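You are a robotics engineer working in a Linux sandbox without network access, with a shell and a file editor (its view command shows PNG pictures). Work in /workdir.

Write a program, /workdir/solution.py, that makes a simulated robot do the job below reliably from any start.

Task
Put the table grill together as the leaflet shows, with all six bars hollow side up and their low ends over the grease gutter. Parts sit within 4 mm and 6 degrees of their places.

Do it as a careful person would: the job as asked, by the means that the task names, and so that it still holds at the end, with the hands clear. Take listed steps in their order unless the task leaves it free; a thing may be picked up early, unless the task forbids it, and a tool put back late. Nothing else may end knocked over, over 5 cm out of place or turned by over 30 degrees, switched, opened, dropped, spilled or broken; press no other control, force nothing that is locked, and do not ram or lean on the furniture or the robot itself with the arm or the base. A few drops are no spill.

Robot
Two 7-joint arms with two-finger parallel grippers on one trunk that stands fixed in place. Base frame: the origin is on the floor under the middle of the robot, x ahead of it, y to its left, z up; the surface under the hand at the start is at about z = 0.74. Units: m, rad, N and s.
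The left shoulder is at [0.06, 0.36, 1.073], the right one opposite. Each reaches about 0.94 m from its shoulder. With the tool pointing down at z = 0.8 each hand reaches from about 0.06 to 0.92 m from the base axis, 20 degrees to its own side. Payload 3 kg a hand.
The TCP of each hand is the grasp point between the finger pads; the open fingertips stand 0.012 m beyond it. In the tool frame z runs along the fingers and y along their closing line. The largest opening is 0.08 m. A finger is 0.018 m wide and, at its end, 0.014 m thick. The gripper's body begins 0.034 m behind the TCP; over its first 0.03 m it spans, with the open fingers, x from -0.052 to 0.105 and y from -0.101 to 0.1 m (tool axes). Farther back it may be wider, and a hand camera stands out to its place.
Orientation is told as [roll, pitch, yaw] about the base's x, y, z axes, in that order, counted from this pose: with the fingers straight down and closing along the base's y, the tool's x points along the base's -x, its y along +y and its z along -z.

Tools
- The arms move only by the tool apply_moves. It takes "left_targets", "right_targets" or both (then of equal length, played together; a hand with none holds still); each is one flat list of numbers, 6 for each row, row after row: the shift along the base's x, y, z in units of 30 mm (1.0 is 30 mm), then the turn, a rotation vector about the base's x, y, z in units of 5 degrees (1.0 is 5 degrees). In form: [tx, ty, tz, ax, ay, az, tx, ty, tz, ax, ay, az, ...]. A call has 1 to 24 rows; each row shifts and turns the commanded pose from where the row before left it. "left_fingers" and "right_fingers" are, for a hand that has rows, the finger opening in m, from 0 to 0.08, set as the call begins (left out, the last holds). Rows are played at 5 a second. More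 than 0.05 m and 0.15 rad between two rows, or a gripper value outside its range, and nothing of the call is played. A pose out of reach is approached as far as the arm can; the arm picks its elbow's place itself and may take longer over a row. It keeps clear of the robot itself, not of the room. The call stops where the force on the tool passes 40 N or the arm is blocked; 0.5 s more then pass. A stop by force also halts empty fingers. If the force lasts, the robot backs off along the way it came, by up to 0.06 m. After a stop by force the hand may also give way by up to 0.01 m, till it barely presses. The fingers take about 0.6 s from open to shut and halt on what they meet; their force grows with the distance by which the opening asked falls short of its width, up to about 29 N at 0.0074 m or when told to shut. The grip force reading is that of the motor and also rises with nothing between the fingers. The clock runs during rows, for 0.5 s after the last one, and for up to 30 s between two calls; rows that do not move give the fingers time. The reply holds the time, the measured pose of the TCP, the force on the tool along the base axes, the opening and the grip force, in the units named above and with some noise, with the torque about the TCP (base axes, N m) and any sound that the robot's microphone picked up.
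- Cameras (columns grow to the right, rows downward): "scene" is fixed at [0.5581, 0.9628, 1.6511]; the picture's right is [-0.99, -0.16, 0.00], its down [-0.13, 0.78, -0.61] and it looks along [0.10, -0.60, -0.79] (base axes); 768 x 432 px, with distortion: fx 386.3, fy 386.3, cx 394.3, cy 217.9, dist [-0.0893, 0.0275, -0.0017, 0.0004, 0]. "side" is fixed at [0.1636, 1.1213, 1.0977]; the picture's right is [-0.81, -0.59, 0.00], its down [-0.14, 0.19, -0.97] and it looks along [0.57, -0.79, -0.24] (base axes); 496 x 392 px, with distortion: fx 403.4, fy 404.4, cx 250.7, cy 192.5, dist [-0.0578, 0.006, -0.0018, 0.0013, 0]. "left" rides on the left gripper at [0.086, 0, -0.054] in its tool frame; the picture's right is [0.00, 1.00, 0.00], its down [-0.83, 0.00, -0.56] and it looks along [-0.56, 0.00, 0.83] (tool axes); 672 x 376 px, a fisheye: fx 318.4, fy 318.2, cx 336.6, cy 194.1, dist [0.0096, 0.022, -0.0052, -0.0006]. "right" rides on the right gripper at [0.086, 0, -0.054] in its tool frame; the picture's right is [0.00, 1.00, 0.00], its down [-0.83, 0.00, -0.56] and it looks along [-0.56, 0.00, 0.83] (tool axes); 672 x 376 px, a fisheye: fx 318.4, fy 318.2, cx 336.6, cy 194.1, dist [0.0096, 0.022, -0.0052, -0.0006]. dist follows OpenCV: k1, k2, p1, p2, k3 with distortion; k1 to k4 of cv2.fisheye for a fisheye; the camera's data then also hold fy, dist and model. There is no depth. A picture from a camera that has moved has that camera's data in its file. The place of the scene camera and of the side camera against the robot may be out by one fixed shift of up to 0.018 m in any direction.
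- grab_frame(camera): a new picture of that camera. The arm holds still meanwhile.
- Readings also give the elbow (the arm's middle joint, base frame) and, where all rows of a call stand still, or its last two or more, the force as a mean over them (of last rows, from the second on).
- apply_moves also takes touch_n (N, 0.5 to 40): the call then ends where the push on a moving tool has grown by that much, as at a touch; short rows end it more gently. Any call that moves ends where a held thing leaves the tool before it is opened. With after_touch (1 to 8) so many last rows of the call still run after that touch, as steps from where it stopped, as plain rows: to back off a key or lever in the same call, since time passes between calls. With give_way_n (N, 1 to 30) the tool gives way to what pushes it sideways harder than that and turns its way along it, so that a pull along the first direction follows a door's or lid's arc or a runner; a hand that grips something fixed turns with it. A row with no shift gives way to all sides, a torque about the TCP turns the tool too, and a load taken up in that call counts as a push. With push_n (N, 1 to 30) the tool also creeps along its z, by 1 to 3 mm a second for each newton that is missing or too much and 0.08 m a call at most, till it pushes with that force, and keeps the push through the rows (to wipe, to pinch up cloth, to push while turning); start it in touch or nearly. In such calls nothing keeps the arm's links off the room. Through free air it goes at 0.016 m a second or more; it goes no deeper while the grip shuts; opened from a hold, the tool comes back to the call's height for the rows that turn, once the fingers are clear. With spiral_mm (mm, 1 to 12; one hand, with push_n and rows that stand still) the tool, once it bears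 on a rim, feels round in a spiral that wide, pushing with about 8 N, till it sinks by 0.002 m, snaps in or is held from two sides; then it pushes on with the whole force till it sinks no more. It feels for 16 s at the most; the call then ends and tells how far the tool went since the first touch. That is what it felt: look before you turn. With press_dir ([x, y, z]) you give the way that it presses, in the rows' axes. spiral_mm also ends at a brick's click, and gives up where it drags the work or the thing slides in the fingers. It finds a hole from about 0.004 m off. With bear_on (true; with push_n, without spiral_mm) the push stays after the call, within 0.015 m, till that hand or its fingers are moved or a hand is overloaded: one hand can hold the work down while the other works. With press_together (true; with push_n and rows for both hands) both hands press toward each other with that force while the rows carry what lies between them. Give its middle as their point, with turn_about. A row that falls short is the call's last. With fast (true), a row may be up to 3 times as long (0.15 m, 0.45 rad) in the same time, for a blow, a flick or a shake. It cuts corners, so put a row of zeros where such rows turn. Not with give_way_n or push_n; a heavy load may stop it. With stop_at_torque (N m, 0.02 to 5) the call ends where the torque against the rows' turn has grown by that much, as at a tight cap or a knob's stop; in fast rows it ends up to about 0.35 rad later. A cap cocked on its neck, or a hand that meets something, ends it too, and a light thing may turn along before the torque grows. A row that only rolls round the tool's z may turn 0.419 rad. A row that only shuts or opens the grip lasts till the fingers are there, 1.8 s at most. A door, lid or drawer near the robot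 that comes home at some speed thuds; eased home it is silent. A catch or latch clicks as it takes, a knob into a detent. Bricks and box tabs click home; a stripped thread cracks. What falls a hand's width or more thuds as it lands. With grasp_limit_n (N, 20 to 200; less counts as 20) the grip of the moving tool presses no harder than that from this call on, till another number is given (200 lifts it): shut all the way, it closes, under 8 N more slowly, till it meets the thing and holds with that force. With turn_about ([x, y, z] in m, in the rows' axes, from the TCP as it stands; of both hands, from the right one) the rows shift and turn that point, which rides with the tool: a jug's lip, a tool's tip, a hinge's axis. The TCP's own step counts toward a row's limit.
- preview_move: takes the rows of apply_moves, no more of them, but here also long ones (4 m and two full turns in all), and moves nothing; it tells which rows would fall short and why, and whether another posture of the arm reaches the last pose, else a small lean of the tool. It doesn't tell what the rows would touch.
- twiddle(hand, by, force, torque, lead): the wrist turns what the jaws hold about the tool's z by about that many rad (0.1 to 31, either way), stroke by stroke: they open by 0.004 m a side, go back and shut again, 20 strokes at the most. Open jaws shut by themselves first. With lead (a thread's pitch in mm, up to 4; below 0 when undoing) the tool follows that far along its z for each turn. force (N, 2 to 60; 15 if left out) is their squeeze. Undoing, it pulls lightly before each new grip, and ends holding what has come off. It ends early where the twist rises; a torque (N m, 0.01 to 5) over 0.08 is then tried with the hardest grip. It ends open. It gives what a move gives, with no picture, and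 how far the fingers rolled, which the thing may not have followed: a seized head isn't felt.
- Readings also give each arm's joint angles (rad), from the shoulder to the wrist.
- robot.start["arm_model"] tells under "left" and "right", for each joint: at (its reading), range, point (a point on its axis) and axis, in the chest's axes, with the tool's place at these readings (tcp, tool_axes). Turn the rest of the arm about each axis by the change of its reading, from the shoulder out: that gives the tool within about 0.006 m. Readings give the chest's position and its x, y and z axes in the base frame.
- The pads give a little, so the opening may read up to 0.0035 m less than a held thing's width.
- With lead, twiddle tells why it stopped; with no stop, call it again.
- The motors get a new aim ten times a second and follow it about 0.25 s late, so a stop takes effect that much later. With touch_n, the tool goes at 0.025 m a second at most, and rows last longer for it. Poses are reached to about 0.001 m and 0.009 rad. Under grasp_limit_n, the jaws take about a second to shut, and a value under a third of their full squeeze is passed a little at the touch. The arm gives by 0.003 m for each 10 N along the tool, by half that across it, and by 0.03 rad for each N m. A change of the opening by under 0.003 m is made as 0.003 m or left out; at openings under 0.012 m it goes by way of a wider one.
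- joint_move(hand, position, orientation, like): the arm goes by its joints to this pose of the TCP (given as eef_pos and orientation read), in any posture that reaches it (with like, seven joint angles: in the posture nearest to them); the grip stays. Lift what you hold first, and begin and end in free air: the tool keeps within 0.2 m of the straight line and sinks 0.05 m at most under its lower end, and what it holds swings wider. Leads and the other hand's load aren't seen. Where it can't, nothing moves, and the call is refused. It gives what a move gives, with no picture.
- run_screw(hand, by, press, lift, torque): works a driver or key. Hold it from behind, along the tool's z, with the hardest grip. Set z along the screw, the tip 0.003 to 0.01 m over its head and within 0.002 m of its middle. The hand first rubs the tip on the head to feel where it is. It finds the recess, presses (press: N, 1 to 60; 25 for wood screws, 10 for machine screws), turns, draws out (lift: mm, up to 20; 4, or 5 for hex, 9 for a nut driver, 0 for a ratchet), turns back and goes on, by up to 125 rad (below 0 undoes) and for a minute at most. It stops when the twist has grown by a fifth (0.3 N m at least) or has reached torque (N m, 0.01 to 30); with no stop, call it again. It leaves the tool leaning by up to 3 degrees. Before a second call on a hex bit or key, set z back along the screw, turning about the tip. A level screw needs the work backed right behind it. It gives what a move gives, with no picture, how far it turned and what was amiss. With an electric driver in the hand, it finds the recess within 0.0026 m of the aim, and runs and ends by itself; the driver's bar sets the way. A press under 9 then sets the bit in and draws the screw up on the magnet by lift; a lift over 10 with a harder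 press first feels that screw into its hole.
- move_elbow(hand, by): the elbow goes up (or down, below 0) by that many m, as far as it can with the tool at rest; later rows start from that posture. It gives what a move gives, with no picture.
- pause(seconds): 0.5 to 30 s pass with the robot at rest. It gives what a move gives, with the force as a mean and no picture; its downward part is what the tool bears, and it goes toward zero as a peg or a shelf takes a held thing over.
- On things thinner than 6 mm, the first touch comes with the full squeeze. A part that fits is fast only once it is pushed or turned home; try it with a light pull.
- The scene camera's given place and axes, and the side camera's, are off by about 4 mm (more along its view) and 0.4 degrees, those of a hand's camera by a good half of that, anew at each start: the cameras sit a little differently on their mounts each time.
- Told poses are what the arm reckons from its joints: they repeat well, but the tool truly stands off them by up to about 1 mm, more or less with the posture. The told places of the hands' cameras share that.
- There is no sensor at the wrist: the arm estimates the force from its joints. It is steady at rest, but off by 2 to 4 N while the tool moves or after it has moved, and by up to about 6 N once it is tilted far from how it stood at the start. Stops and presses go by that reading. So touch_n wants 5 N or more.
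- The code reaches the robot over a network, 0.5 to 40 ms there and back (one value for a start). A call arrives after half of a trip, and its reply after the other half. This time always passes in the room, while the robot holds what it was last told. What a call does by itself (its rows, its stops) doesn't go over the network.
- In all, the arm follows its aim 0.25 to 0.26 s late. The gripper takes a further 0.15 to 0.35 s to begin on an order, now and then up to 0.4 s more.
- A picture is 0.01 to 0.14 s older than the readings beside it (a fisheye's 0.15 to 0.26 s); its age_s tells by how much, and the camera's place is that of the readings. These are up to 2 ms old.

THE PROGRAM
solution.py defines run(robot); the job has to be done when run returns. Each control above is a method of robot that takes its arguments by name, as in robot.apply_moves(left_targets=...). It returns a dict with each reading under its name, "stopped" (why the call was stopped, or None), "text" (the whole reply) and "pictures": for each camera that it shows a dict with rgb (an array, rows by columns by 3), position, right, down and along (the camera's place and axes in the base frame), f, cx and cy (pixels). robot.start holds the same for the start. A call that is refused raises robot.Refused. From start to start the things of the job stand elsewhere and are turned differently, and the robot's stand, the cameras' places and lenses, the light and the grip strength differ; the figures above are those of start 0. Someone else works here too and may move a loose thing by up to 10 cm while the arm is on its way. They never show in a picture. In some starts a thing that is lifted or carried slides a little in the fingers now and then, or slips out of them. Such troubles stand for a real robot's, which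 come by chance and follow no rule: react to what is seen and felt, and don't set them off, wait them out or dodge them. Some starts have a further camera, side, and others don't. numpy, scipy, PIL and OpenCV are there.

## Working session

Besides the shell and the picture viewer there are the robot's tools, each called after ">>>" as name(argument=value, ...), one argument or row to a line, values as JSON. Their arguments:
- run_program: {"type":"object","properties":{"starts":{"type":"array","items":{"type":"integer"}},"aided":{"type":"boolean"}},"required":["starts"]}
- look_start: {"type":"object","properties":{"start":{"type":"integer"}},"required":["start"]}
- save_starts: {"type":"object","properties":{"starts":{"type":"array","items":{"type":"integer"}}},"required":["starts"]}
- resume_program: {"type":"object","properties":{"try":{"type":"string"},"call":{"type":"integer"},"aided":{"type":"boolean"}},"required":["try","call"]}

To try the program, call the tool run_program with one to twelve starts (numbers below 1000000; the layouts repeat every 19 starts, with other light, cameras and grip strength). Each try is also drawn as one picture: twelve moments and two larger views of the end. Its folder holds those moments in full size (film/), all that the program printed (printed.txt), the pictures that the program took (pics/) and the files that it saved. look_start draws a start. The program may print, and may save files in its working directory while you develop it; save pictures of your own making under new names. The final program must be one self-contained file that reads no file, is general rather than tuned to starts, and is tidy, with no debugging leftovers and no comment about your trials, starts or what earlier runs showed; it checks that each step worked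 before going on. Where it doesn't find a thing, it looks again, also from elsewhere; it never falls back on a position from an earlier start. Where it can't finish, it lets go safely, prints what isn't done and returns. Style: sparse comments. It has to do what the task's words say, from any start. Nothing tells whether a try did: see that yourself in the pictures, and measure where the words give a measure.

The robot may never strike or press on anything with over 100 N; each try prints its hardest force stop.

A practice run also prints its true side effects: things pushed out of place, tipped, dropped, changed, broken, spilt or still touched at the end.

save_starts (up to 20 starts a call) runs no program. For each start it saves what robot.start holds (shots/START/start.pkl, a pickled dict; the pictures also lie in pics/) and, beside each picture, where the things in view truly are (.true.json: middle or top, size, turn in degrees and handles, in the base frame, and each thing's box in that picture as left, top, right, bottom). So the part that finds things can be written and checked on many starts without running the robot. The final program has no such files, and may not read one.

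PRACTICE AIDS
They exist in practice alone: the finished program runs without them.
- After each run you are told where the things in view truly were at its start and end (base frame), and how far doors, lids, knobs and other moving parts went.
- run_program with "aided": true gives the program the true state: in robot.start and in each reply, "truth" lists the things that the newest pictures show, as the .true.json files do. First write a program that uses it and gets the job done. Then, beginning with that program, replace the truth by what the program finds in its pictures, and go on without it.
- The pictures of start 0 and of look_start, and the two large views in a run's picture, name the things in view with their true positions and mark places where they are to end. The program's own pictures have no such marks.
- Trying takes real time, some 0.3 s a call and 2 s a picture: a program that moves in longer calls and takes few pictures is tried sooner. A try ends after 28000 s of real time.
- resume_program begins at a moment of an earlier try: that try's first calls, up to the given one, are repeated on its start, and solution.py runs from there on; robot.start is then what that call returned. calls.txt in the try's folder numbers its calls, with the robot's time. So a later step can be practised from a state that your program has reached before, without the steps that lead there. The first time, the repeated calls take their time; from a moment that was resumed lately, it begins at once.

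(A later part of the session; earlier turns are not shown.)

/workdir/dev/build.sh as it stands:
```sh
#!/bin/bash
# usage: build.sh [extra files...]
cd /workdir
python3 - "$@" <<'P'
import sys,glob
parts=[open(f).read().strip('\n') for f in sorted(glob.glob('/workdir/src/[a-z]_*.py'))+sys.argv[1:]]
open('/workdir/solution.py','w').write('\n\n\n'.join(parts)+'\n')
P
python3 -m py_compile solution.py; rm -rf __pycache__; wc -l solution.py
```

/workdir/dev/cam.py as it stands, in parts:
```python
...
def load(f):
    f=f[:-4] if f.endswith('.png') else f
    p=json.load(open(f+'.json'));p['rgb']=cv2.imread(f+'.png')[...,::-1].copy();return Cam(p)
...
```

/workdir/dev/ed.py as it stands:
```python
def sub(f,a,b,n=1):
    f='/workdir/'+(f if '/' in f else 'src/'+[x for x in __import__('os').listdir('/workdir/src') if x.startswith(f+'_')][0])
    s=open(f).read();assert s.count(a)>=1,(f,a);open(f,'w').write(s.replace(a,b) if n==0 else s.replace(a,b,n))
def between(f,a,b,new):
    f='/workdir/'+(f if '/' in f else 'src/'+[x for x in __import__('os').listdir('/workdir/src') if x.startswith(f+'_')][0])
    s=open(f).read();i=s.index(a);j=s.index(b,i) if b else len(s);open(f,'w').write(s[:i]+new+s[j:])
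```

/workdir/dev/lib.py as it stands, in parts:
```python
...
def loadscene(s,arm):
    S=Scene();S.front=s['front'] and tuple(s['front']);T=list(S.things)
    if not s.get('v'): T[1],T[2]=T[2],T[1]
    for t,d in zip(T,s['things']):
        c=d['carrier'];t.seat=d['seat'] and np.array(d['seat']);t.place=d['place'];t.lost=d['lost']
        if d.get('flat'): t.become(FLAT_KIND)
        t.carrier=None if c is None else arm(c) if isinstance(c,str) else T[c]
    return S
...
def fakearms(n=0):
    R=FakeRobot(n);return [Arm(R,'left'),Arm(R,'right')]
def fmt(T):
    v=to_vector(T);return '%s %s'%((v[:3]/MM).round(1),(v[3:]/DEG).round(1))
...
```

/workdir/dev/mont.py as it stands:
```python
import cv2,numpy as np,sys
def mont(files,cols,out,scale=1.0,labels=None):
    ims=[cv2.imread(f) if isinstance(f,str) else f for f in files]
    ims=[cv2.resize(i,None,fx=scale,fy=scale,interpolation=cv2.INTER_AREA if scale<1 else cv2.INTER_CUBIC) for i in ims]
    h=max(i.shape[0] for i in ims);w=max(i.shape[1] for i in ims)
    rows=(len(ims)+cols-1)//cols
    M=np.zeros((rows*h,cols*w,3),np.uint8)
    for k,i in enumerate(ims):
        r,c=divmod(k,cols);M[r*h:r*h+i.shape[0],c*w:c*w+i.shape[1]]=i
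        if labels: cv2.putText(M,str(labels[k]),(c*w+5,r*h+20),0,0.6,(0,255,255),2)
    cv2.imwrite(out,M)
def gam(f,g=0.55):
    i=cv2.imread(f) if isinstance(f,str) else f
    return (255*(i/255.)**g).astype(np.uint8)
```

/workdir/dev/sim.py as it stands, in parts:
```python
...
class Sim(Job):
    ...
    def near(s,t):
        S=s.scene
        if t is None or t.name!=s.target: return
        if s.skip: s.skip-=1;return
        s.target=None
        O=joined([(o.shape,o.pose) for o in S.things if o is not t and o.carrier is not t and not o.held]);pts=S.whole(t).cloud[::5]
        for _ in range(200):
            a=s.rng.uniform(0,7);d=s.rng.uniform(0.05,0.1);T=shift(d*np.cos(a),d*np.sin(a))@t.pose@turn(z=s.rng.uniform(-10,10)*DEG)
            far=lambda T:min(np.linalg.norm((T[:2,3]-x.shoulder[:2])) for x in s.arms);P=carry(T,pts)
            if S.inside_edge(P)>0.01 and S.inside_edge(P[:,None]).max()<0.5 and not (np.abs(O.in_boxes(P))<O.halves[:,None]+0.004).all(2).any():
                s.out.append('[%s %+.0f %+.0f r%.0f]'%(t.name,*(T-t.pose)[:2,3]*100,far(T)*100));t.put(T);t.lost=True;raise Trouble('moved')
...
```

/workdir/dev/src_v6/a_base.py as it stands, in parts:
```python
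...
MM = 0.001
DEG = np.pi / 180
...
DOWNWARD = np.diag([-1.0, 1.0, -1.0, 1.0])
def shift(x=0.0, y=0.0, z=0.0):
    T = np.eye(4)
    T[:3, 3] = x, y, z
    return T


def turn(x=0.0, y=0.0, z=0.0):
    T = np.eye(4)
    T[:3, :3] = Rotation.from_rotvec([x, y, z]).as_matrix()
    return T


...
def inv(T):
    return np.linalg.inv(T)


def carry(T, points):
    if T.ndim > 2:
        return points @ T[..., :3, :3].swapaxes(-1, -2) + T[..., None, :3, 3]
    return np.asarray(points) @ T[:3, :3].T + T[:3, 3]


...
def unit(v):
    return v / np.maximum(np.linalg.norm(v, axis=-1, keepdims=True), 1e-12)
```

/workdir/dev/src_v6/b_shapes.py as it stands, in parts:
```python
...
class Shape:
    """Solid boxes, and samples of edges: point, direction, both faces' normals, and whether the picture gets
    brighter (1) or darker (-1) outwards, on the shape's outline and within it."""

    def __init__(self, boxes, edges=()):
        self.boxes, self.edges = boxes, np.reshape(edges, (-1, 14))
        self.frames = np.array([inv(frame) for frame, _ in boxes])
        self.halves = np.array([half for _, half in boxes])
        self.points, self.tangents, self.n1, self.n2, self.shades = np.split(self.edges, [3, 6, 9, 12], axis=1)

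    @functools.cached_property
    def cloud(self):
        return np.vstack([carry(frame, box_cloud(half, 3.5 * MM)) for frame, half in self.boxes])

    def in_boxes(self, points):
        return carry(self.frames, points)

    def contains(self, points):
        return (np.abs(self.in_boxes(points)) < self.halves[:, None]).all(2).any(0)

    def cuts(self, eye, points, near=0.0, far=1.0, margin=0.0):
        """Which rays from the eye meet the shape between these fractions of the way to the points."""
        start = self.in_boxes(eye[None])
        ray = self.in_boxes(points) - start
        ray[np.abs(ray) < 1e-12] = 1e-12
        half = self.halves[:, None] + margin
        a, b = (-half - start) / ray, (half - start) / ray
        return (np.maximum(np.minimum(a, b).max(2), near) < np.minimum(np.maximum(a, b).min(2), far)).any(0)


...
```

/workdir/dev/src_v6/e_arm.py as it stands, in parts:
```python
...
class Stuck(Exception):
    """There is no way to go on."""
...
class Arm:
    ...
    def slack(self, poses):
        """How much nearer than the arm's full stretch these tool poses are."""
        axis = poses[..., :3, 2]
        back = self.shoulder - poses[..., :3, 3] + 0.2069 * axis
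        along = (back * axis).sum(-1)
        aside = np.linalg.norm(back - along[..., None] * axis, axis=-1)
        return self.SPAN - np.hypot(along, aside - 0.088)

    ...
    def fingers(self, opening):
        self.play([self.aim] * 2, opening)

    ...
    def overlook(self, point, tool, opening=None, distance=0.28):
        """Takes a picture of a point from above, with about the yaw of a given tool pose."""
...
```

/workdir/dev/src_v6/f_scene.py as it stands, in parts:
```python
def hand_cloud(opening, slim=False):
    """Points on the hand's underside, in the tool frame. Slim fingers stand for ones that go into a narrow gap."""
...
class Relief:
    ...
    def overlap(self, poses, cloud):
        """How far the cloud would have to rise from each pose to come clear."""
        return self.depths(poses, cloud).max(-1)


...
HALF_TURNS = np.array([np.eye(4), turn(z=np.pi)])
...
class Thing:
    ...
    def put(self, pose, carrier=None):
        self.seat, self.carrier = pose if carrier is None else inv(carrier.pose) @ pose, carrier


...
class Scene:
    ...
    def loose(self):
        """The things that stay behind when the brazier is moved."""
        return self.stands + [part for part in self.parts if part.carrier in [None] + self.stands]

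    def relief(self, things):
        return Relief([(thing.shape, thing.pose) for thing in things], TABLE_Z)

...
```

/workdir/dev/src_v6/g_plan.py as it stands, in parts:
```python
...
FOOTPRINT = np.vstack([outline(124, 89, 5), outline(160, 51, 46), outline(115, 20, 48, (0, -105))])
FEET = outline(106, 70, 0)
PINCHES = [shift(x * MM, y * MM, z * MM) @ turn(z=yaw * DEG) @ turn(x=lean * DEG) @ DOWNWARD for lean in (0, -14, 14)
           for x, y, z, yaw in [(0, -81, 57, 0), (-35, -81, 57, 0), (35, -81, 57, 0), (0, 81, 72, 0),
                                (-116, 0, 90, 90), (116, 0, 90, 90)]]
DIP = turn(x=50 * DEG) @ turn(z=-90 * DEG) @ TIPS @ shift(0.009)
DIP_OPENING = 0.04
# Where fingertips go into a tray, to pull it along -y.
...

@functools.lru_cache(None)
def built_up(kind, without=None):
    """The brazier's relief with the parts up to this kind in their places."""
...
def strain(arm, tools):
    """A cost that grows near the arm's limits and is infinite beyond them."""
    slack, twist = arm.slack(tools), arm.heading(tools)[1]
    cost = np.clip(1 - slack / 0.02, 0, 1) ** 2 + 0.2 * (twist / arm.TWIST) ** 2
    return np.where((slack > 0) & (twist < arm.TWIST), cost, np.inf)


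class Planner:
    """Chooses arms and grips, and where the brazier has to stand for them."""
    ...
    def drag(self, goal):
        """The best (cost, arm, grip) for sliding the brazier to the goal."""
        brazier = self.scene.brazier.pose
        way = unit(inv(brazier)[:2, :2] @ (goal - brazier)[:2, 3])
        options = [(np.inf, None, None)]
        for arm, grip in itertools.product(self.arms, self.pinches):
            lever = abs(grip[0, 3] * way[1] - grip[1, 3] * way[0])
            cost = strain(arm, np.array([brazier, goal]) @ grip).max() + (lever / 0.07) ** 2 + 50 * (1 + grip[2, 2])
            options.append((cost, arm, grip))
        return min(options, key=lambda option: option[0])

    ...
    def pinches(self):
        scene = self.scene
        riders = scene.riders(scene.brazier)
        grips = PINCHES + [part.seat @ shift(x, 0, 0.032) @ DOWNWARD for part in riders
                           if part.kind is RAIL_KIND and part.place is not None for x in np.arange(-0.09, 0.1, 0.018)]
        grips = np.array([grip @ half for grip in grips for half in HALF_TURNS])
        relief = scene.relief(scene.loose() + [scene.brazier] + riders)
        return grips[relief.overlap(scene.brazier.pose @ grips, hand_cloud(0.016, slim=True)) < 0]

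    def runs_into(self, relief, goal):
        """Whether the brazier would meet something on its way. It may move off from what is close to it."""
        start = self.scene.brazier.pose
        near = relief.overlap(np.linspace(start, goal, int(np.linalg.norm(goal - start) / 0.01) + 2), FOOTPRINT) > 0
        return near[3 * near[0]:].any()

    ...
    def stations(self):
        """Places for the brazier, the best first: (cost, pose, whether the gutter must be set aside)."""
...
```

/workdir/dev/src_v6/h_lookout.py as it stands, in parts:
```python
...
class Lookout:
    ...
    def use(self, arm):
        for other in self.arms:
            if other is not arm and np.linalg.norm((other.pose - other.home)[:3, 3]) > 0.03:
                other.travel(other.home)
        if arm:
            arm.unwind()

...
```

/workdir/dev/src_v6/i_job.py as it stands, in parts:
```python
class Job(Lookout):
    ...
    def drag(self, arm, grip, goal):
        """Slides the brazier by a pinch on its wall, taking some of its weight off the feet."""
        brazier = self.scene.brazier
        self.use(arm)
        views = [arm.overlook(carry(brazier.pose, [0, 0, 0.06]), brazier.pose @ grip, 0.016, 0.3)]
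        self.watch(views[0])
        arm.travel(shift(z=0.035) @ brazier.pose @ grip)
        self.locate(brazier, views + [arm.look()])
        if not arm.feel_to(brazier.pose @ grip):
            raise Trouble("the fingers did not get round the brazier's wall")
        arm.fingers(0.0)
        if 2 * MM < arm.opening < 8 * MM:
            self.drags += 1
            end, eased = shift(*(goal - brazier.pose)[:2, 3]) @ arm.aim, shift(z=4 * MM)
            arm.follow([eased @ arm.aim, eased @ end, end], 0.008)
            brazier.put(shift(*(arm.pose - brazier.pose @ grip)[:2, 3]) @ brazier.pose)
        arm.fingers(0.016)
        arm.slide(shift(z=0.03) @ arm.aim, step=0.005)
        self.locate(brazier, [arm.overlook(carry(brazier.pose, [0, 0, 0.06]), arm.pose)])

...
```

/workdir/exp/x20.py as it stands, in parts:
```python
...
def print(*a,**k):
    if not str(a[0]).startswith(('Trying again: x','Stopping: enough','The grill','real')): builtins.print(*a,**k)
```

View /workdir/runs/066_start102/film.png

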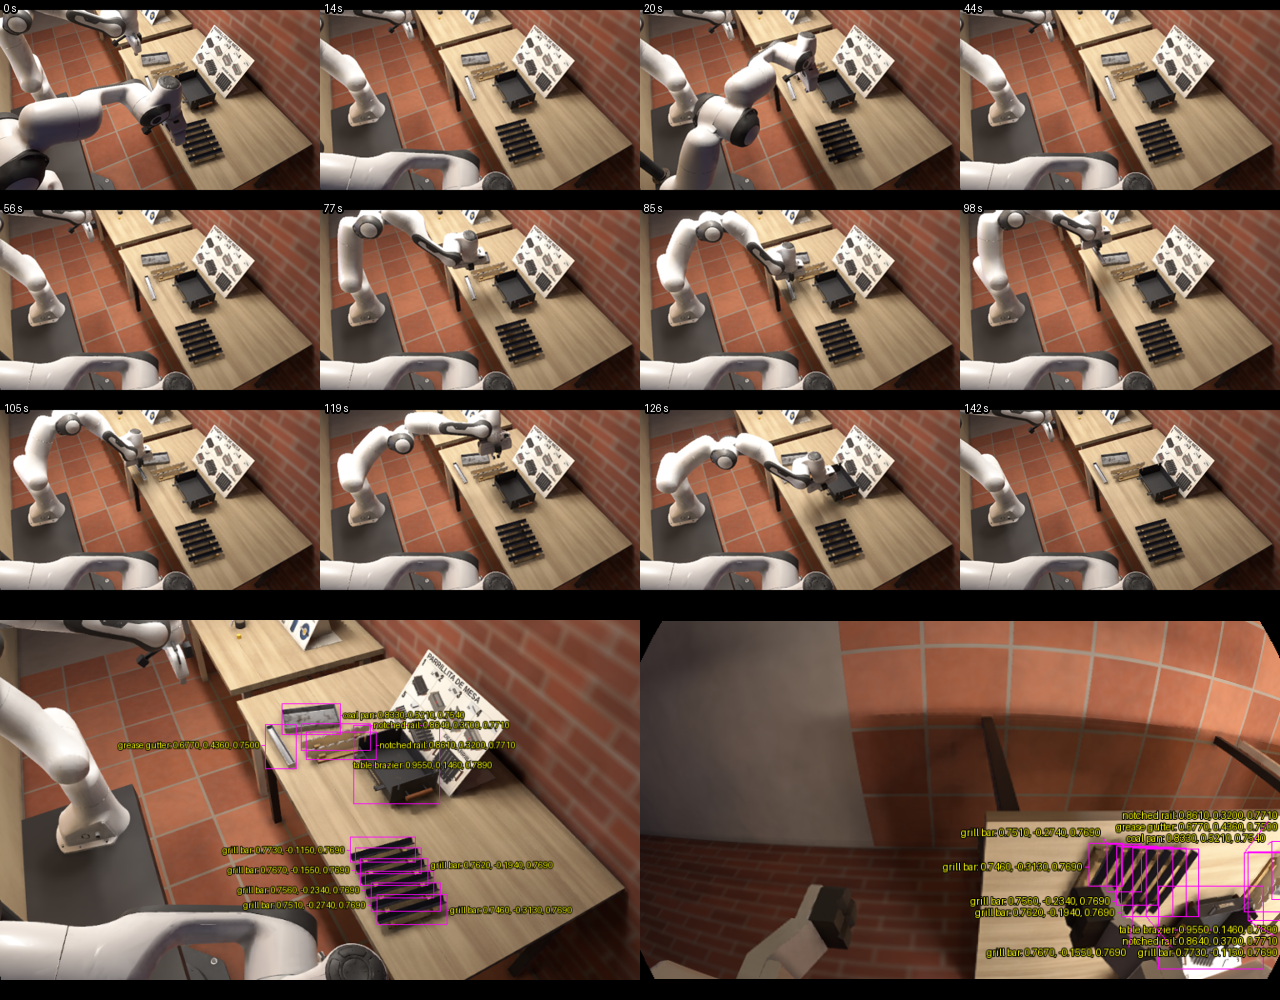

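```bash
cd /workdir/dev; cat ../runs/054_start335/printed.txt; cat > t74.py <<'E'
from lib import *
arms=fakearms(7)
s=json.load(open('/workdir/runs/066_start102/snaps.json'))[-1]
S=loadscene(s,None);P=Planner(S,arms);B=S.brazier.pose
print(S.front,fmt(B));print('pinches',len(P.pinches),'of',2*len(PINCHES))
for g in PINCHES:
    print(fmt(g),[round(float(a.slack(B@g)/MM)) for a in arms])
fixed=S.relief([t for t in S.loose() if t is not P.gutter])
print('overlap here',fixed.overlap(B,FOOTPRINT))
for dy in np.arange(-0.16,0.05,0.02):
    print('%.2f'%dy,''.join('#' if P.runs_into(fixed,shift(dx,dy)@B) else '.' for dx in np.arange(-0.32,0,0.02)))
print([(round(c,1),fmt(g),cl) for c,g,cl in P.stations()[:3]])
E
OMP_NUM_THREADS=1 python3 t74.py
```

```text
Trying again: the coal pan is no longer where it was.
Stopping: no arm can take a coal pan to its place.
Not in place: 1 x coal pan, 2 x rail, 1 x gutter, 6 x bar
(0.6200000000000002, 0.0) [973.2 145.1 739.5] [ -0.   -0.  -92.8]
pinches 34 of 36
[  0. -81.  57.] [  0. 180.   0.] [-66, -182]
[-35. -81.  57.] [  0. 180.   0.] [-59, -202]
[ 35. -81.  57.] [  0. 180.   0.] [-73, -163]
[ 0. 81. 72.] [  0. 180.   0.] [-223, -319]
[-116.    0.   90.] [ 127.3 -127.3   -0. ] [-129, -313]
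[116.   0.  90.] [ 127.3 -127.3   -0. ] [-171, -192]
[  0. -81.  57.] [  0.  178.7 -21.9] [-116, -225]
[-35. -81.  57.] [  0.  178.7 -21.9] [-110, -244]
[ 35. -81.  57.] [  0.  178.7 -21.9] [-123, -207]
[ 0. 81. 72.] [  0.  178.7 -21.9] [-275, -364]
[-116.    0.   90.] [-119.8  119.8  -14.7] [-128, -345]
[116.   0.  90.] [-119.8  119.8  -14.7] [-158, -215]
[  0. -81.  57.] [  0.  178.7  21.9] [-22, -145]
[-35. -81.  57.] [  0.  178.7  21.9] [-16, -166]
[ 35. -81.  57.] [  0.  178.7  21.9] [-30, -125]
[ 0. 81. 72.] [  0.  178.7  21.9] [-179, -279]
[-116.    0.   90.] [ 119.8 -119.8  -14.7] [-133, -286]
[116.   0.  90.] [ 119.8 -119.8  -14.7] [-187, -172]
overlap here 0.005287837981963528
-0.16 ################
-0.14 ################
-0.12 ###########.....
-0.10 ................
-0.08 ................
-0.06 ................
-0.04 ................
-0.02 ................
-0.00 ###############.
0.02 ################
0.04 ################
[(np.float64(45013.9), '[973.2 145.1 739.5] [ -0.   -0.  -92.8]', np.False_)]
```

```bash
cd /workdir/dev; python3 - <<'E'
from ed import *
between('g','PINCHES = [','DIP = ','''PINCHES = [shift(x * MM, y * MM, z * MM) @ turn(z=yaw * DEG) @ turn(x=lean * DEG) @ DOWNWARD
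           for lean in (0, -14, 14, -26, 26, -36, 36)
           for x, y, z, yaw in [(0, -81, 57, 0), (-35, -81, 57, 0), (35, -81, 57, 0), (0, 81, 72, 0),
                                (-116, 0, 90, 90), (116, 0, 90, 90)]]
''')
sub('g','''@functools.lru_cache(None)
def built_up''','''def pinch_gap(grip):
    """The opening with which the fingers go round a wall; the more they lean, the wider."""
    return max(0.016, 0.05 * np.hypot(*grip[:2, 2]))


@functools.lru_cache(None)
def built_up''')
between('g','''        brazier = self.scene.brazier.pose
        way = unit(inv(brazier)''','''    @functools.cached_property
    def pinches''','''        brazier, grips = self.scene.brazier.pose, self.pinches
        if not len(grips):
            return np.inf, None, None
        way = unit(inv(brazier)[:2, :2] @ (goal - brazier)[:2, 3])
        lever = grips[:, 0, 3] * way[1] - grips[:, 1, 3] * way[0]
        costs = np.array([np.maximum(strain(arm, brazier @ grips), strain(arm, goal @ grips)) for arm in self.arms])
        costs += (lever / 0.07) ** 2 + 50 * (1 + grips[:, 2, 2])
        arm, grip = np.unravel_index(costs.argmin(), costs.shape)
        return costs.min(), self.arms[arm], grips[grip]

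''')
between('g','''        grips = np.array([grip @ half for grip in grips for half in HALF_TURNS])''','''    def runs_into''','''        relief = scene.relief(scene.loose() + [scene.brazier] + riders)
        return np.array([grip @ half for grip in grips for half in HALF_TURNS
                         if relief.overlap(scene.brazier.pose @ grip @ half, hand_cloud(pinch_gap(grip), True)) < 0])

''')
sub('i','''        brazier = self.scene.brazier
        self.use(arm)
        views = [arm.overlook(carry(brazier.pose, [0, 0, 0.06]), brazier.pose @ grip, 0.016, 0.3)]''','''        brazier, gap = self.scene.brazier, pinch_gap(grip)
        self.use(arm)
        views = [arm.overlook(carry(brazier.pose, [0, 0, 0.06]), brazier.pose @ grip, gap, 0.3)]''')
sub('i','if 2 * MM < arm.opening < 8 * MM:','if 2 * MM < arm.opening < 0.6 * gap:')
sub('i','arm.fingers(0.016)','arm.fingers(gap)')
E
cat >> t74.py <<'E'
for g in P.pinches:
    s=max(a.slack(B@g) for a in arms)
    if s>0: print(fmt(g),round(s/MM))
st=P.stations()[0];c,a,g=P.drag(st[1]);print(c,a.name,fmt(g))
for d in (0.02,0.04,0.06):
    S.brazier.put(shift(d)@B);P=Planner(S,arms);t=time.time();st=P.stations()[0];print(d,st[0],fmt(st[1]),fmt(P.drag(st[1])[2]) if st[0]<1000 else None,time.time()-t)
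E
OMP_NUM_THREADS=1 python3 t74.py | tail -12 | cut -c1-250
```

```text
[-35. -81.  57.] [  0.  175.4  40.5] 13
[-35. -81.  57.] [-154.   -0.   -0.] 13
[  0. -81.  57.] [  0.  171.2  55.6] 22
[  0. -81.  57.] [-144.   -0.   -0.] 22
[-35. -81.  57.] [  0.  171.2  55.6] 28
[-35. -81.  57.] [-144.   -0.   -0.] 28
[ 35. -81.  57.] [  0.  171.2  55.6] 14
[ 35. -81.  57.] [-144.   -0.   -0.] 14
5.584239375650396 left [  0. -81.  57.] [  0.  175.4  40.5]
0.02 29.485884919697277 [733.2 125.1 739.5] [ -0.   -0.  -92.8] [-35. -81.  57.] [  0.  171.2  55.6] 2.701554536819458
0.04 45113.16358263091 [1013.2  145.1  739.5] [ -0.   -0.  -92.8] None 0.24476194381713867
0.06 45400.0 [1033.2  145.1  739.5] [ -0.   -0.  -92.8] None 0.2324693202972412
```

```bash
cd /workdir; dev/build.sh exp/common.py exp/trace.py exp/fresh.py
```

```text
1830 solution.py
```

>>> resume_program(
  try="066_start102",
  call=60,
)

```text
start 102: the program ran to its end; ended at 652 s after 270 calls; force stops 0; side effects: none; picture: runs/067_start102/film.png
truly, at the start (base frame, m): table brazier middle [0.899, 0.104, 0.789], turned -93.0 degrees; coal pan middle [0.833, 0.521, 0.754], turned 164.0 degrees; grease gutter middle [0.684, 0.273, 0.75], turned -99.0 degrees; notched rail middle [0.864, 0.37, 0.771], turned -4.0 degrees; notched rail middle [0.861, 0.32, 0.771], turned -4.0 degrees; grill bar middle [0.773, -0.115, 0.769], turned -98.0 degrees; grill bar middle [0.767, -0.155, 0.769], turned -98.0 degrees; grill bar middle [0.762, -0.194, 0.769], turned -98.0 degrees; grill bar middle [0.756, -0.234, 0.769], turned -98.0 degrees; grill bar middle [0.751, -0.274, 0.769], turned -98.0 degrees; grill bar middle [0.746, -0.313, 0.769], turned -98.0 degrees; notched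 block middle [0.759, -0.214, 0.754], turned -98.0 degrees; slotted block middle [0.862, 0.345, 0.752], turned -94.0 degrees
truly, at the end (base frame, m): table brazier middle [0.722, 0.132, 0.789], turned -92.0 degrees; coal pan middle [0.74, 0.132, 0.778], turned 88.0 degrees; grease gutter middle [0.641, 0.134, 0.808], turned -92.0 degrees; notched rail middle [0.8, 0.13, 0.831], turned -92.0 degrees; notched rail middle [0.68, 0.134, 0.823], turned 88.0 degrees; grill bar middle [0.725, 0.042, 0.846], turned -92.0 degrees; grill bar middle [0.729, 0.222, 0.846], turned -92.0 degrees; grill bar middle [0.726, 0.078, 0.846], turned -92.0 degrees; grill bar middle [0.728, 0.15, 0.846], turned -92.0 degrees; grill bar middle [0.727, 0.114, 0.846], turned -92.0 degrees; grill bar middle [0.729, 0.186, 0.846], turned -92.0 degrees
The grill is put together.
real 560 cpu 40
```

```bash
cd /workdir; grep -A12 "^drag" runs/067_start102/trace.txt | cut -c1-140 | head -14; cat > exp/x21.py <<'E'
PINCHES[:]=[g for g in PINCHES if g[2,2]>-0.85]
_drag=Job.drag
def drag(self,arm,grip,goal):
    _drag(self,arm,grip,goal);print(fmt(grip),'miss',fmt(inv(goal)@self.scene.brazier.pose));raise Stuck('enough')
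Job.drag=drag
Planner.DRAG=-14
E
dev/build.sh exp/common.py exp/trace.py exp/x21.py; cd dev; sed -i 's/@turn(z=s.rng.uniform(-10,10)\*DEG)/@turn(z=s.rng.uniform(-2,2)*DEG)/' sim.py; (OMP_NUM_THREADS=1 nohup python3 sim.py brazier 1,2,3,4 > s_bra.txt 2>&1 &) 
```

```text
drag left [  0. -81.  57.] [  0.  175.4  40.5] [733.2 125.8 739.5] [ -0.   -0.  -92.7] call 28 t 149 cpu 19 q [ 0.1  0.5 -0.3  1.6  0.1  1.3
       play 29 left ok None miss [-0.2 -0.2 -0. ] [ 0.1 -0.   0.1] F [ 0.2 -0.6  0.4] w 22.1
     fit brazier+ v [13] d [ 1.3 -1.2 -0.4] [-0.  -0.  -0.1] sup 0.86 n 387 m 1.74
     fit bar stand+ v [13] d [-1.3 -2.6  0.7] [-0. -0.  0.] sup 0.96 n 245 m 1.93
       play 32 left ok 7.0 miss [ 0.2 -0.2 -0.1] [-0.   0.1  0.1] F [-1.6  1.   2.1] w 22.1
     fit brazier+ v [14] d [-1.   0.2 -1. ] [-0.  -0.  -0.1] sup 0.86 n 150 m 1.83
       play 34 left ok 7.0 miss [ 0.5  0.6 -0.2] [-0.   0.1  0.1] F [-0.7  0.6  1.5] w 22.1
       play 35 left ok None miss [ 0.3 -0.7  0.3] [ 1.1  0.1 -0. ] F [ 0.9 -0.2  1.7] w 11.2
       stopped 36 stopped in row 7 (left hand): the held thing left the tool; the commanded pose is now the measured one
       play 36 left STOP None miss [ 26.7 186.8  78.4] [-0.9 -0.1  0. ] F [-1.8  0.1  0.9] w 0.0
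       play 37 left ok None miss [-0.1  0.1  0. ] [ 0. -0.  0.] F [-1.4  0.5  0.8] w 22.1
     fit brazier+ v [15] d [-2.3 18.6 -1.2] [-0.  -0.   0.1] sup 0.86 n 384 m 1.76
arrange  call 40 t 168 cpu 20 q [ 0.   1.   0.2  0.8  0.1  1.4 -1.6] [ 0.1 -0.5 -0.5  2.5 -0.3  1.1 -0.3]
drag left [-35. -81.  57.] [  0.  178.7  21.9] [735.3 124.  738.8] [ -0.   -0.  -92.8] call 40 t 170 cpu 22 q [ 0.   1.   0.2  0.8  0.1  1.4
1829 solution.py
```

>>> run_program(
  starts=[102,105,103],
  aided=true,
)

```text
start 102: the program ran to its end; ended at 223 s after 98 calls; force stops 0; side effects: none; picture: runs/068_start102/film.png
truly, at the start (base frame, m): table brazier middle [0.899, 0.104, 0.789], turned -93.0 degrees; coal pan middle [0.833, 0.521, 0.754], turned 164.0 degrees; grease gutter middle [0.684, 0.273, 0.75], turned -99.0 degrees; notched rail middle [0.864, 0.37, 0.771], turned -4.0 degrees; notched rail middle [0.861, 0.32, 0.771], turned -4.0 degrees; grill bar middle [0.773, -0.115, 0.769], turned -98.0 degrees; grill bar middle [0.767, -0.155, 0.769], turned -98.0 degrees; grill bar middle [0.762, -0.194, 0.769], turned -98.0 degrees; grill bar middle [0.756, -0.234, 0.769], turned -98.0 degrees; grill bar middle [0.751, -0.274, 0.769], turned -98.0 degrees; grill bar middle [0.746, -0.313, 0.769], turned -98.0 degrees; notched block middle [0.759, -0.214, 0.754], turned -98.0 degrees; slotted block middle [0.862, 0.345, 0.752], turned -94.0 degrees
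truly, at the end (base frame, m): table brazier middle [0.898, 0.105, 0.789], turned -93.0 degrees; coal pan middle [0.833, 0.521, 0.754], turned 164.0 degrees; grease gutter middle [0.676, 0.406, 0.75], turned 90.0 degrees; notched rail middle [0.864, 0.37, 0.771], turned -4.0 degrees; notched rail middle [0.861, 0.32, 0.771], turned -4.0 degrees; grill bar middle [0.773, -0.115, 0.769], turned -98.0 degrees; grill bar middle [0.767, -0.155, 0.769], turned -98.0 degrees; grill bar middle [0.762, -0.194, 0.769], turned -98.0 degrees; grill bar middle [0.756, -0.234, 0.769], turned -98.0 degrees; grill bar middle [0.751, -0.274, 0.769], turned -98.0 degrees; grill bar middle [0.746, -0.313, 0.769], turned -98.0 degrees
Trying again: the brazier is no longer where it was.
Trying again: the brazier is no longer where it was.
[  0. -81.  57.] [  0.  171.2  55.6] miss [ 32.7 162.9  -0.9] [-0.  -0.  -0.2]
Stopping: enough.
Not in place: 1 x coal pan, 2 x rail, 1 x gutter, 6 x bar
real 196 cpu 39

start 105: the program ran to its end; ended at 274 s after 122 calls; force stops 0; side effects: none; picture: runs/068_start105/film.png
truly, at the start (base frame, m): table brazier middle [0.823, 0.221, 0.789], turned 80.0 degrees; coal pan middle [0.765, 0.692, 0.754], turned 153.0 degrees; grease gutter middle [0.646, 0.213, 0.75], turned -92.0 degrees; notched rail middle [0.751, 0.51, 0.771], turned 3.0 degrees; notched rail middle [0.753, 0.46, 0.771], turned 3.0 degrees; grill bar middle [0.791, -0.05, 0.769], turned -120.0 degrees; grill bar middle [0.771, -0.084, 0.769], turned -120.0 degrees; grill bar middle [0.751, -0.119, 0.769], turned -120.0 degrees; grill bar middle [0.731, -0.154, 0.769], turned -120.0 degrees; grill bar middle [0.711, -0.188, 0.769], turned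 -120.0 degrees; grill bar middle [0.691, -0.223, 0.769], turned -120.0 degrees; notched block middle [0.741, -0.136, 0.754], turned -120.0 degrees
truly, at the end (base frame, m): table brazier middle [0.719, 0.217, 0.789], turned 80.0 degrees; coal pan middle [0.765, 0.692, 0.754], turned 153.0 degrees; grease gutter middle [0.619, 0.678, 0.75], turned -90.0 degrees; notched rail middle [0.751, 0.51, 0.771], turned 3.0 degrees; notched rail middle [0.753, 0.46, 0.771], turned 3.0 degrees; grill bar middle [0.791, -0.05, 0.769], turned -120.0 degrees; grill bar middle [0.771, -0.084, 0.769], turned -120.0 degrees; grill bar middle [0.751, -0.119, 0.769], turned -120.0 degrees; grill bar middle [0.731, -0.154, 0.769], turned -120.0 degrees; grill bar middle [0.711, -0.188, 0.769], turned -120.0 degrees; grill bar middle [0.691, -0.223, 0.769], turned -120.0 degrees
Trying again: the brazier is no longer where it was.
Trying again: the brazier is no longer where it was.
Trying again: the brazier is no longer where it was.
[ 0. 81. 72.] [144.   0.  -0.] miss [ 2.7 -2.1  0.5] [ 0.  -0.   0.3]
Stopping: enough.
Not in place: 1 x coal pan, 2 x rail, 1 x gutter, 6 x bar
real 255 cpu 51

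start 103: the program ran to its end; ended at 158 s after 63 calls; force stops 0; side effects: none; picture: runs/068_start103/film.png
truly, at the start (base frame, m): table brazier middle [0.781, 0.201, 0.789], turned 0.0 degrees; coal pan middle [0.662, 0.708, 0.754], turned -67.0 degrees; grease gutter middle [0.711, 0.34, 0.75], turned -4.0 degrees; notched rail middle [0.785, 0.512, 0.771], turned 4.0 degrees; notched rail middle [0.788, 0.462, 0.771], turned 4.0 degrees; grill bar middle [0.639, -0.035, 0.769], turned -56.0 degrees; grill bar middle [0.661, -0.068, 0.769], turned -56.0 degrees; grill bar middle [0.683, -0.102, 0.769], turned -56.0 degrees; grill bar middle [0.706, -0.135, 0.769], turned -56.0 degrees; grill bar middle [0.728, -0.168, 0.769], turned -56.0 degrees; grill bar middle [0.75, -0.202, 0.769], turned -56.0 degrees; notched block middle [0.695, -0.118, 0.754], turned -56.0 degrees
truly, at the end (base frame, m): table brazier middle [0.753, 0.187, 0.789], turned 0.0 degrees; coal pan middle [0.662, 0.708, 0.754], turned -67.0 degrees; grease gutter middle [0.711, 0.34, 0.75], turned -4.0 degrees; notched rail middle [0.785, 0.512, 0.771], turned 4.0 degrees; notched rail middle [0.788, 0.462, 0.771], turned 4.0 degrees; grill bar middle [0.639, -0.035, 0.769], turned -56.0 degrees; grill bar middle [0.661, -0.068, 0.769], turned -56.0 degrees; grill bar middle [0.683, -0.102, 0.769], turned -56.0 degrees; grill bar middle [0.706, -0.135, 0.769], turned -56.0 degrees; grill bar middle [0.728, -0.168, 0.769], turned -56.0 degrees; grill bar middle [0.75, -0.202, 0.769], turned -56.0 degrees
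Trying again: the brazier is no longer where it was.
[-116.    0.   90.] [-106.7  106.7  -34.7] miss [82.9 30.4 -1.3] [-0.   0.   0.2]
Stopping: enough.
Not in place: 1 x coal pan, 2 x rail, 1 x gutter, 6 x bar
real 145 cpu 35
```

```bash
cd /workdir; for r in 068_start102 068_start105 068_start103; do echo == $r; grep -A14 "^drag" runs/$r/trace.txt | grep -E "^drag|play|stopped|!!" | cut -c1-135; done
```

```text
== 068_start102
drag left [  0. -81.  57.] [  0.  171.2  55.6] [735.6 121.9 739.7] [ -0.   -0.  -93.1] call 49 t 115 cpu 25 q [-0.3  0.7  0.1  1.9 -0.1
       play 50 left ok None miss [ 0.  -0.   0.2] [ 0.2  0.2 -0. ] F [ 0.4 -0.8  1.6] w 29.4
       play 53 left ok 7.0 miss [-0.  -0.3  0.1] [ 0.1 -0.1  0. ] F [-1.8  1.2  0.7] w 29.4
       play 55 left ok 7.0 miss [-0.1  0.3 -0.7] [ 0.1 -0.1 -0.1] F [-1.2  0.4  2.6] w 29.4
       play 56 left ok None miss [-0.1 -1.1 -0.7] [ 1.4  0.  -0.1] F [-2.2  1.9  2. ] w 14.3
       stopped 57 stopped in row 5 (left hand): the held thing left the tool; the commanded pose is now the measured one
       play 57 left STOP None miss [ -6.8 128.   87. ] [-0.4 -0.1 -0. ] F [2.  0.3 0.6] w 0.0
       play 58 left ok None miss [-0.2  0.   0. ] [-0.  0.  0.] F [1.7 0.6 0.4] w 29.1
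!! Trouble the brazier is no longer where it was
       play 62 left ok None miss [0.7 1.2 0.4] [-0.1  0.2 -0.2] F [-0.3  0.7  0.1] w 79.6
drag left [  0. -81.  57.] [  0.  171.2  55.6] [735.7 123.8 739.3] [ -0.   -0.  -92.9] call 67 t 146 cpu 32 q [ 0.3  1.  -0.   0.8 -0. 
       play 68 left ok None miss [-0.2 -0.2 -0.5] [-0.   0.1 -0.1] F [ 0.1 -0.6  1.3] w 29.1
       play 71 left ok 7.0 miss [-0.2 -0.1 -0.3] [0.2 0.  0.2] F [-0.5  1.   0.6] w 29.1
       play 73 left ok 7.0 miss [-0.4  0.2  0.4] [ 0.2  0.1 -0. ] F [-0.7 -0.7  1.8] w 29.1
       play 74 left ok None miss [-0.2 -1.  -0.7] [ 1.2 -0.2 -0. ] F [-2.5 -0.1  0.4] w 14.3
       stopped 75 stopped in row 5 (left hand): the held thing left the tool; the commanded pose is now the measured one
       play 75 left STOP None miss [ -8.3 125.6  84.8] [-0.5 -0.1  0.2] F [1.3 0.  0. ] w 0.0
       play 76 left ok None miss [ 0.1 -0.1  0.1] [ 0.1  0.  -0. ] F [ 0.6 -0.1  0.4] w 29.1
!! Trouble the brazier is no longer where it was
       play 80 left ok None miss [ 0.4 -0.   0.2] [-0.1  0.  -0.1] F [-1.5  0.2  0.1] w 79.6
drag left [  0. -81.  57.] [  0.  171.2  55.6] [753.4 145.  739.3] [ -0.   -0.  -93.1] call 85 t 176 cpu 39 q [ 0.3  1.  -0.   0.8 -0. 
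       play 86 left ok None miss [-0.1 -0.3 -0.9] [ 0.2 -0.   0.1] F [-0.4  0.   1.9] w 29.6
       play 89 left ok 7.0 miss [ 0.1 -0.1 -0. ] [-0.2  0.   0.2] F [0.5 1.  1.7] w 29.6
       play 91 left ok 7.0 miss [-0.1  0.7 -0.4] [-0.2  0.1  0.1] F [-0.7  0.4  2. ] w 29.6
       play 92 left ok None miss [-0.7 -1.  -1.5] [ 1.3  0.1 -0. ] F [-2.8  0.3  0.6] w 13.8
       stopped 93 stopped in row 5 (left hand): the held thing left the tool; the commanded pose is now the measured one
       play 93 left STOP None miss [-29.1 124.5  77.7] [-0.6 -0.   0.1] F [-1.   1.   0.9] w 0.0
       play 94 left ok None miss [0.4 0.2 0.3] [ 0.2 -0.   0. ] F [-1.   0.7  0.8] w 29.1
!! Stuck enough
== 068_start105
drag left [ 0. 81. 72.] [144.   0.  -0.] [685.8 203.6 740.1] [-0.   0.  80.1] call 54 t 134 cpu 28 q [-0.5  0.9 -0.2  1.5  0.2  0.8 -0.
       play 56 left ok None miss [ 0.1 -1.2 -0.5] [-0.   0.2  0.1] F [-0.2 -0.3  1.7] w 29.7
       play 59 left ok 7.0 miss [ 0.2 -0.2 -0.7] [0.1 0.2 0.1] F [ 0.3 -0.7  0.5] w 29.7
       play 61 left ok 7.0 miss [ 0.2  0.6 -0.3] [0.1 0.3 0. ] F [-0.5 -0.7  2.8] w 29.7
       play 62 left ok None miss [ 0.6 -1.  -0.7] [ 1.2  0.2 -0. ] F [-2.7 -0.5  2.4] w 16.1
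       stopped 63 stopped in row 8 (left hand): the held thing left the tool; the commanded pose is now the measured one
       play 63 left STOP None miss [25.8 60.3 37.6] [-0.5  0.1 -0. ] F [ 0.2 -0.2  1.3] w 0.0
       play 64 left ok None miss [-0.4 -0.   0.1] [ 0.1 -0.   0. ] F [-1.1  0.4  1. ] w 29.0
!! Trouble the brazier is no longer where it was
       play 68 left ok None miss [ 0.8 -0.6  0.9] [ 0.1 -0.1 -0.1] F [-1.  -0.9  2.2] w 79.6
       play 70 left ok None miss [ 0.3 -0.2  0.7] [ 0.1 -0.1  0. ] F [-0.9 -0.1  1.5] w 79.6
drag left [ 35. -81.  57.] [  0.  171.2 -55.6] [689.5 200.1 740.1] [-0.   0.  80.2] call 73 t 166 cpu 35 q [ 0.2  1.  -0.1  0.8  0.1  1
       play 74 left ok None miss [-0.6 -0.2 -0.4] [-0.2  0.   0. ] F [-0.5 -0.3  1. ] w 29.4
drag left [ 0. 81. 72.] [144.   0.  -0.] [703.8 219.1 740.6] [-0.   0.  79.7] call 91 t 198 cpu 43 q [ 0.2  1.  -0.1  0.8  0.1  1.6  0.
       play 92 left ok None miss [-0.3 -0.2  0.3] [0.1 0.  0.1] F [0.1 0.1 0.8] w 29.2
       play 95 left ok 7.0 miss [-0.2 -0.3  0.2] [ 0.1 -0.1 -0.2] F [-0.1  0.   1.3] w 29.2
       play 97 left ok 7.0 miss [-0.1 -0.3 -0.1] [-0.2  0.2 -0.2] F [ 0.6 -1.5  1.5] w 29.2
       play 98 left ok None miss [ 0.  -0.9 -0.6] [ 0.9  0.2 -0.1] F [-1.8 -0.2  3. ] w 16.3
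       stopped 99 stopped in row 9 (left hand): the held thing left the tool; the commanded pose is now the measured one
       play 99 left STOP None miss [ 4.  22.1 11.1] [-0.5 -0.  -0. ] F [ 0.2  0.2 -0.5] w 0.0
       play 100 left ok None miss [0.  0.1 0.2] [ 0.   0.1 -0.1] F [-0.1  0.3 -0.1] w 29.0
!! Trouble the brazier is no longer where it was
       play 104 left ok None miss [-0.7  0.3  0.4] [-0.2  0.2  0. ] F [-0.1 -1.3  1.5] w 79.6
       play 106 left ok None miss [ 0.2  0.4 -0. ] [0.1 0.  0.2] F [-0.4  0.3  1.3] w 79.6
drag left [ 0. 81. 72.] [144.   0.  -0.] [698.3 218.  740. ] [-0.   0.  79.3] call 109 t 233 cpu 50 q [ 0.3  0.9 -0.1  1.   0.1  1.5  0
       play 110 left ok None miss [-0.1  0.4 -0.1] [ 0.3  0.1 -0.2] F [ 0.8 -0.1 -0.2] w 29.0
       play 113 left ok 7.0 miss [ 0.2 -0.1  0.2] [ 0.1 -0.1 -0.1] F [ 0.  -0.3  1.7] w 29.0
       play 115 left ok 7.0 miss [ 0.2 -0.  -0.1] [ 0.1 -0.1 -0.2] F [ 0.1 -1.1  1.3] w 29.0
       play 116 left ok None miss [-0.4 -1.7  0.1] [1.  0.2 0. ] F [-3.2 -0.4  2. ] w 17.3
       play 117 left ok None miss [0.7 0.8 1.5] [ 0.7  0.2 -0.2] F [3.7 1.1 0.9] w 17.0
       play 118 left ok None miss [-0.5  0.  -0.2] [-0.6 -0.   0.3] F [0.  0.5 0.7] w 29.2
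!! Stuck enough
== 068_start103
drag right [-116.    0.   90.] [-106.7  106.7  -34.7] [660.7 179.3 740.6] [-0.  -0.  -0.2] call 29 t 84 cpu 25 q [-0.2  0.6  0.3  1.4 -
       play 31 right ok None miss [ 0.   0.2 -0.2] [0.2 0.1 0.2] F [-1.4 -0.6 -1.7] w 29.6
       play 34 right ok 7.0 miss [-0.1 -0.3 -0.3] [-0.1  0.1 -0. ] F [0.6 0.8 3.7] w 29.6
       play 36 right ok 7.0 miss [-0.2 -1.1  0.3] [-0.1  0.1 -0.1] F [-0.6  0.6  0.6] w 29.6
       play 37 right ok None miss [-0.4  1.2  0.2] [-1.2 -0.1 -0. ] F [-2.8  0.9  0.2] w 16.3
       stopped 38 stopped in row 7 (right hand): the held thing left the tool; the commanded pose is now the measured one
       play 38 right STOP None miss [-26.1 -66.9  42.7] [ 0.6 -0.1  0. ] F [-0.2  1.9 -1.8] w 0.0
       play 39 right ok None miss [ 0.  0. -0.] [-0.  0.  0.] F [-0.1  2.  -1.6] w 28.9
!! Trouble the brazier is no longer where it was
drag right [-116.    0.   90.] [-106.7  106.7  -34.7] [670.2 174.1 740.7] [-0. -0. -0.] call 49 t 122 cpu 34 q [ 0.   1.   0.4  0.8 -0.
       play 51 right ok None miss [ 0.4 -0.5  0.8] [-0.  -0.1 -0. ] F [ 0.5  0.9 -1.3] w 28.9
       play 54 right ok 7.0 miss [ 0.3 -0.2  0.4] [-0.   0.2  0. ] F [-3.2  1.6  1.5] w 28.9
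       play 56 right ok 7.0 miss [ 0.7 -0.4  0.7] [-0.   0.3  0.1] F [-1.7  1.2 -0.9] w 28.9
       play 57 right ok None miss [0.1 1.6 0.2] [-1.6 -0.1  0. ] F [-5.   0.8 -1.1] w 16.7
       stopped 58 stopped in row 8 (right hand): the held thing left the tool; the commanded pose is now the measured one
       play 58 right STOP None miss [-26.4 -60.8  27.5] [ 1.3 -0.5 -0.3] F [-2.4  1.  -0.1] w 0.0
       play 59 right ok None miss [ 0.2 -0.1  0.7] [-0.  0.  0.] F [-2.6  0.7 -0.7] w 28.9
!! Stuck enough
```

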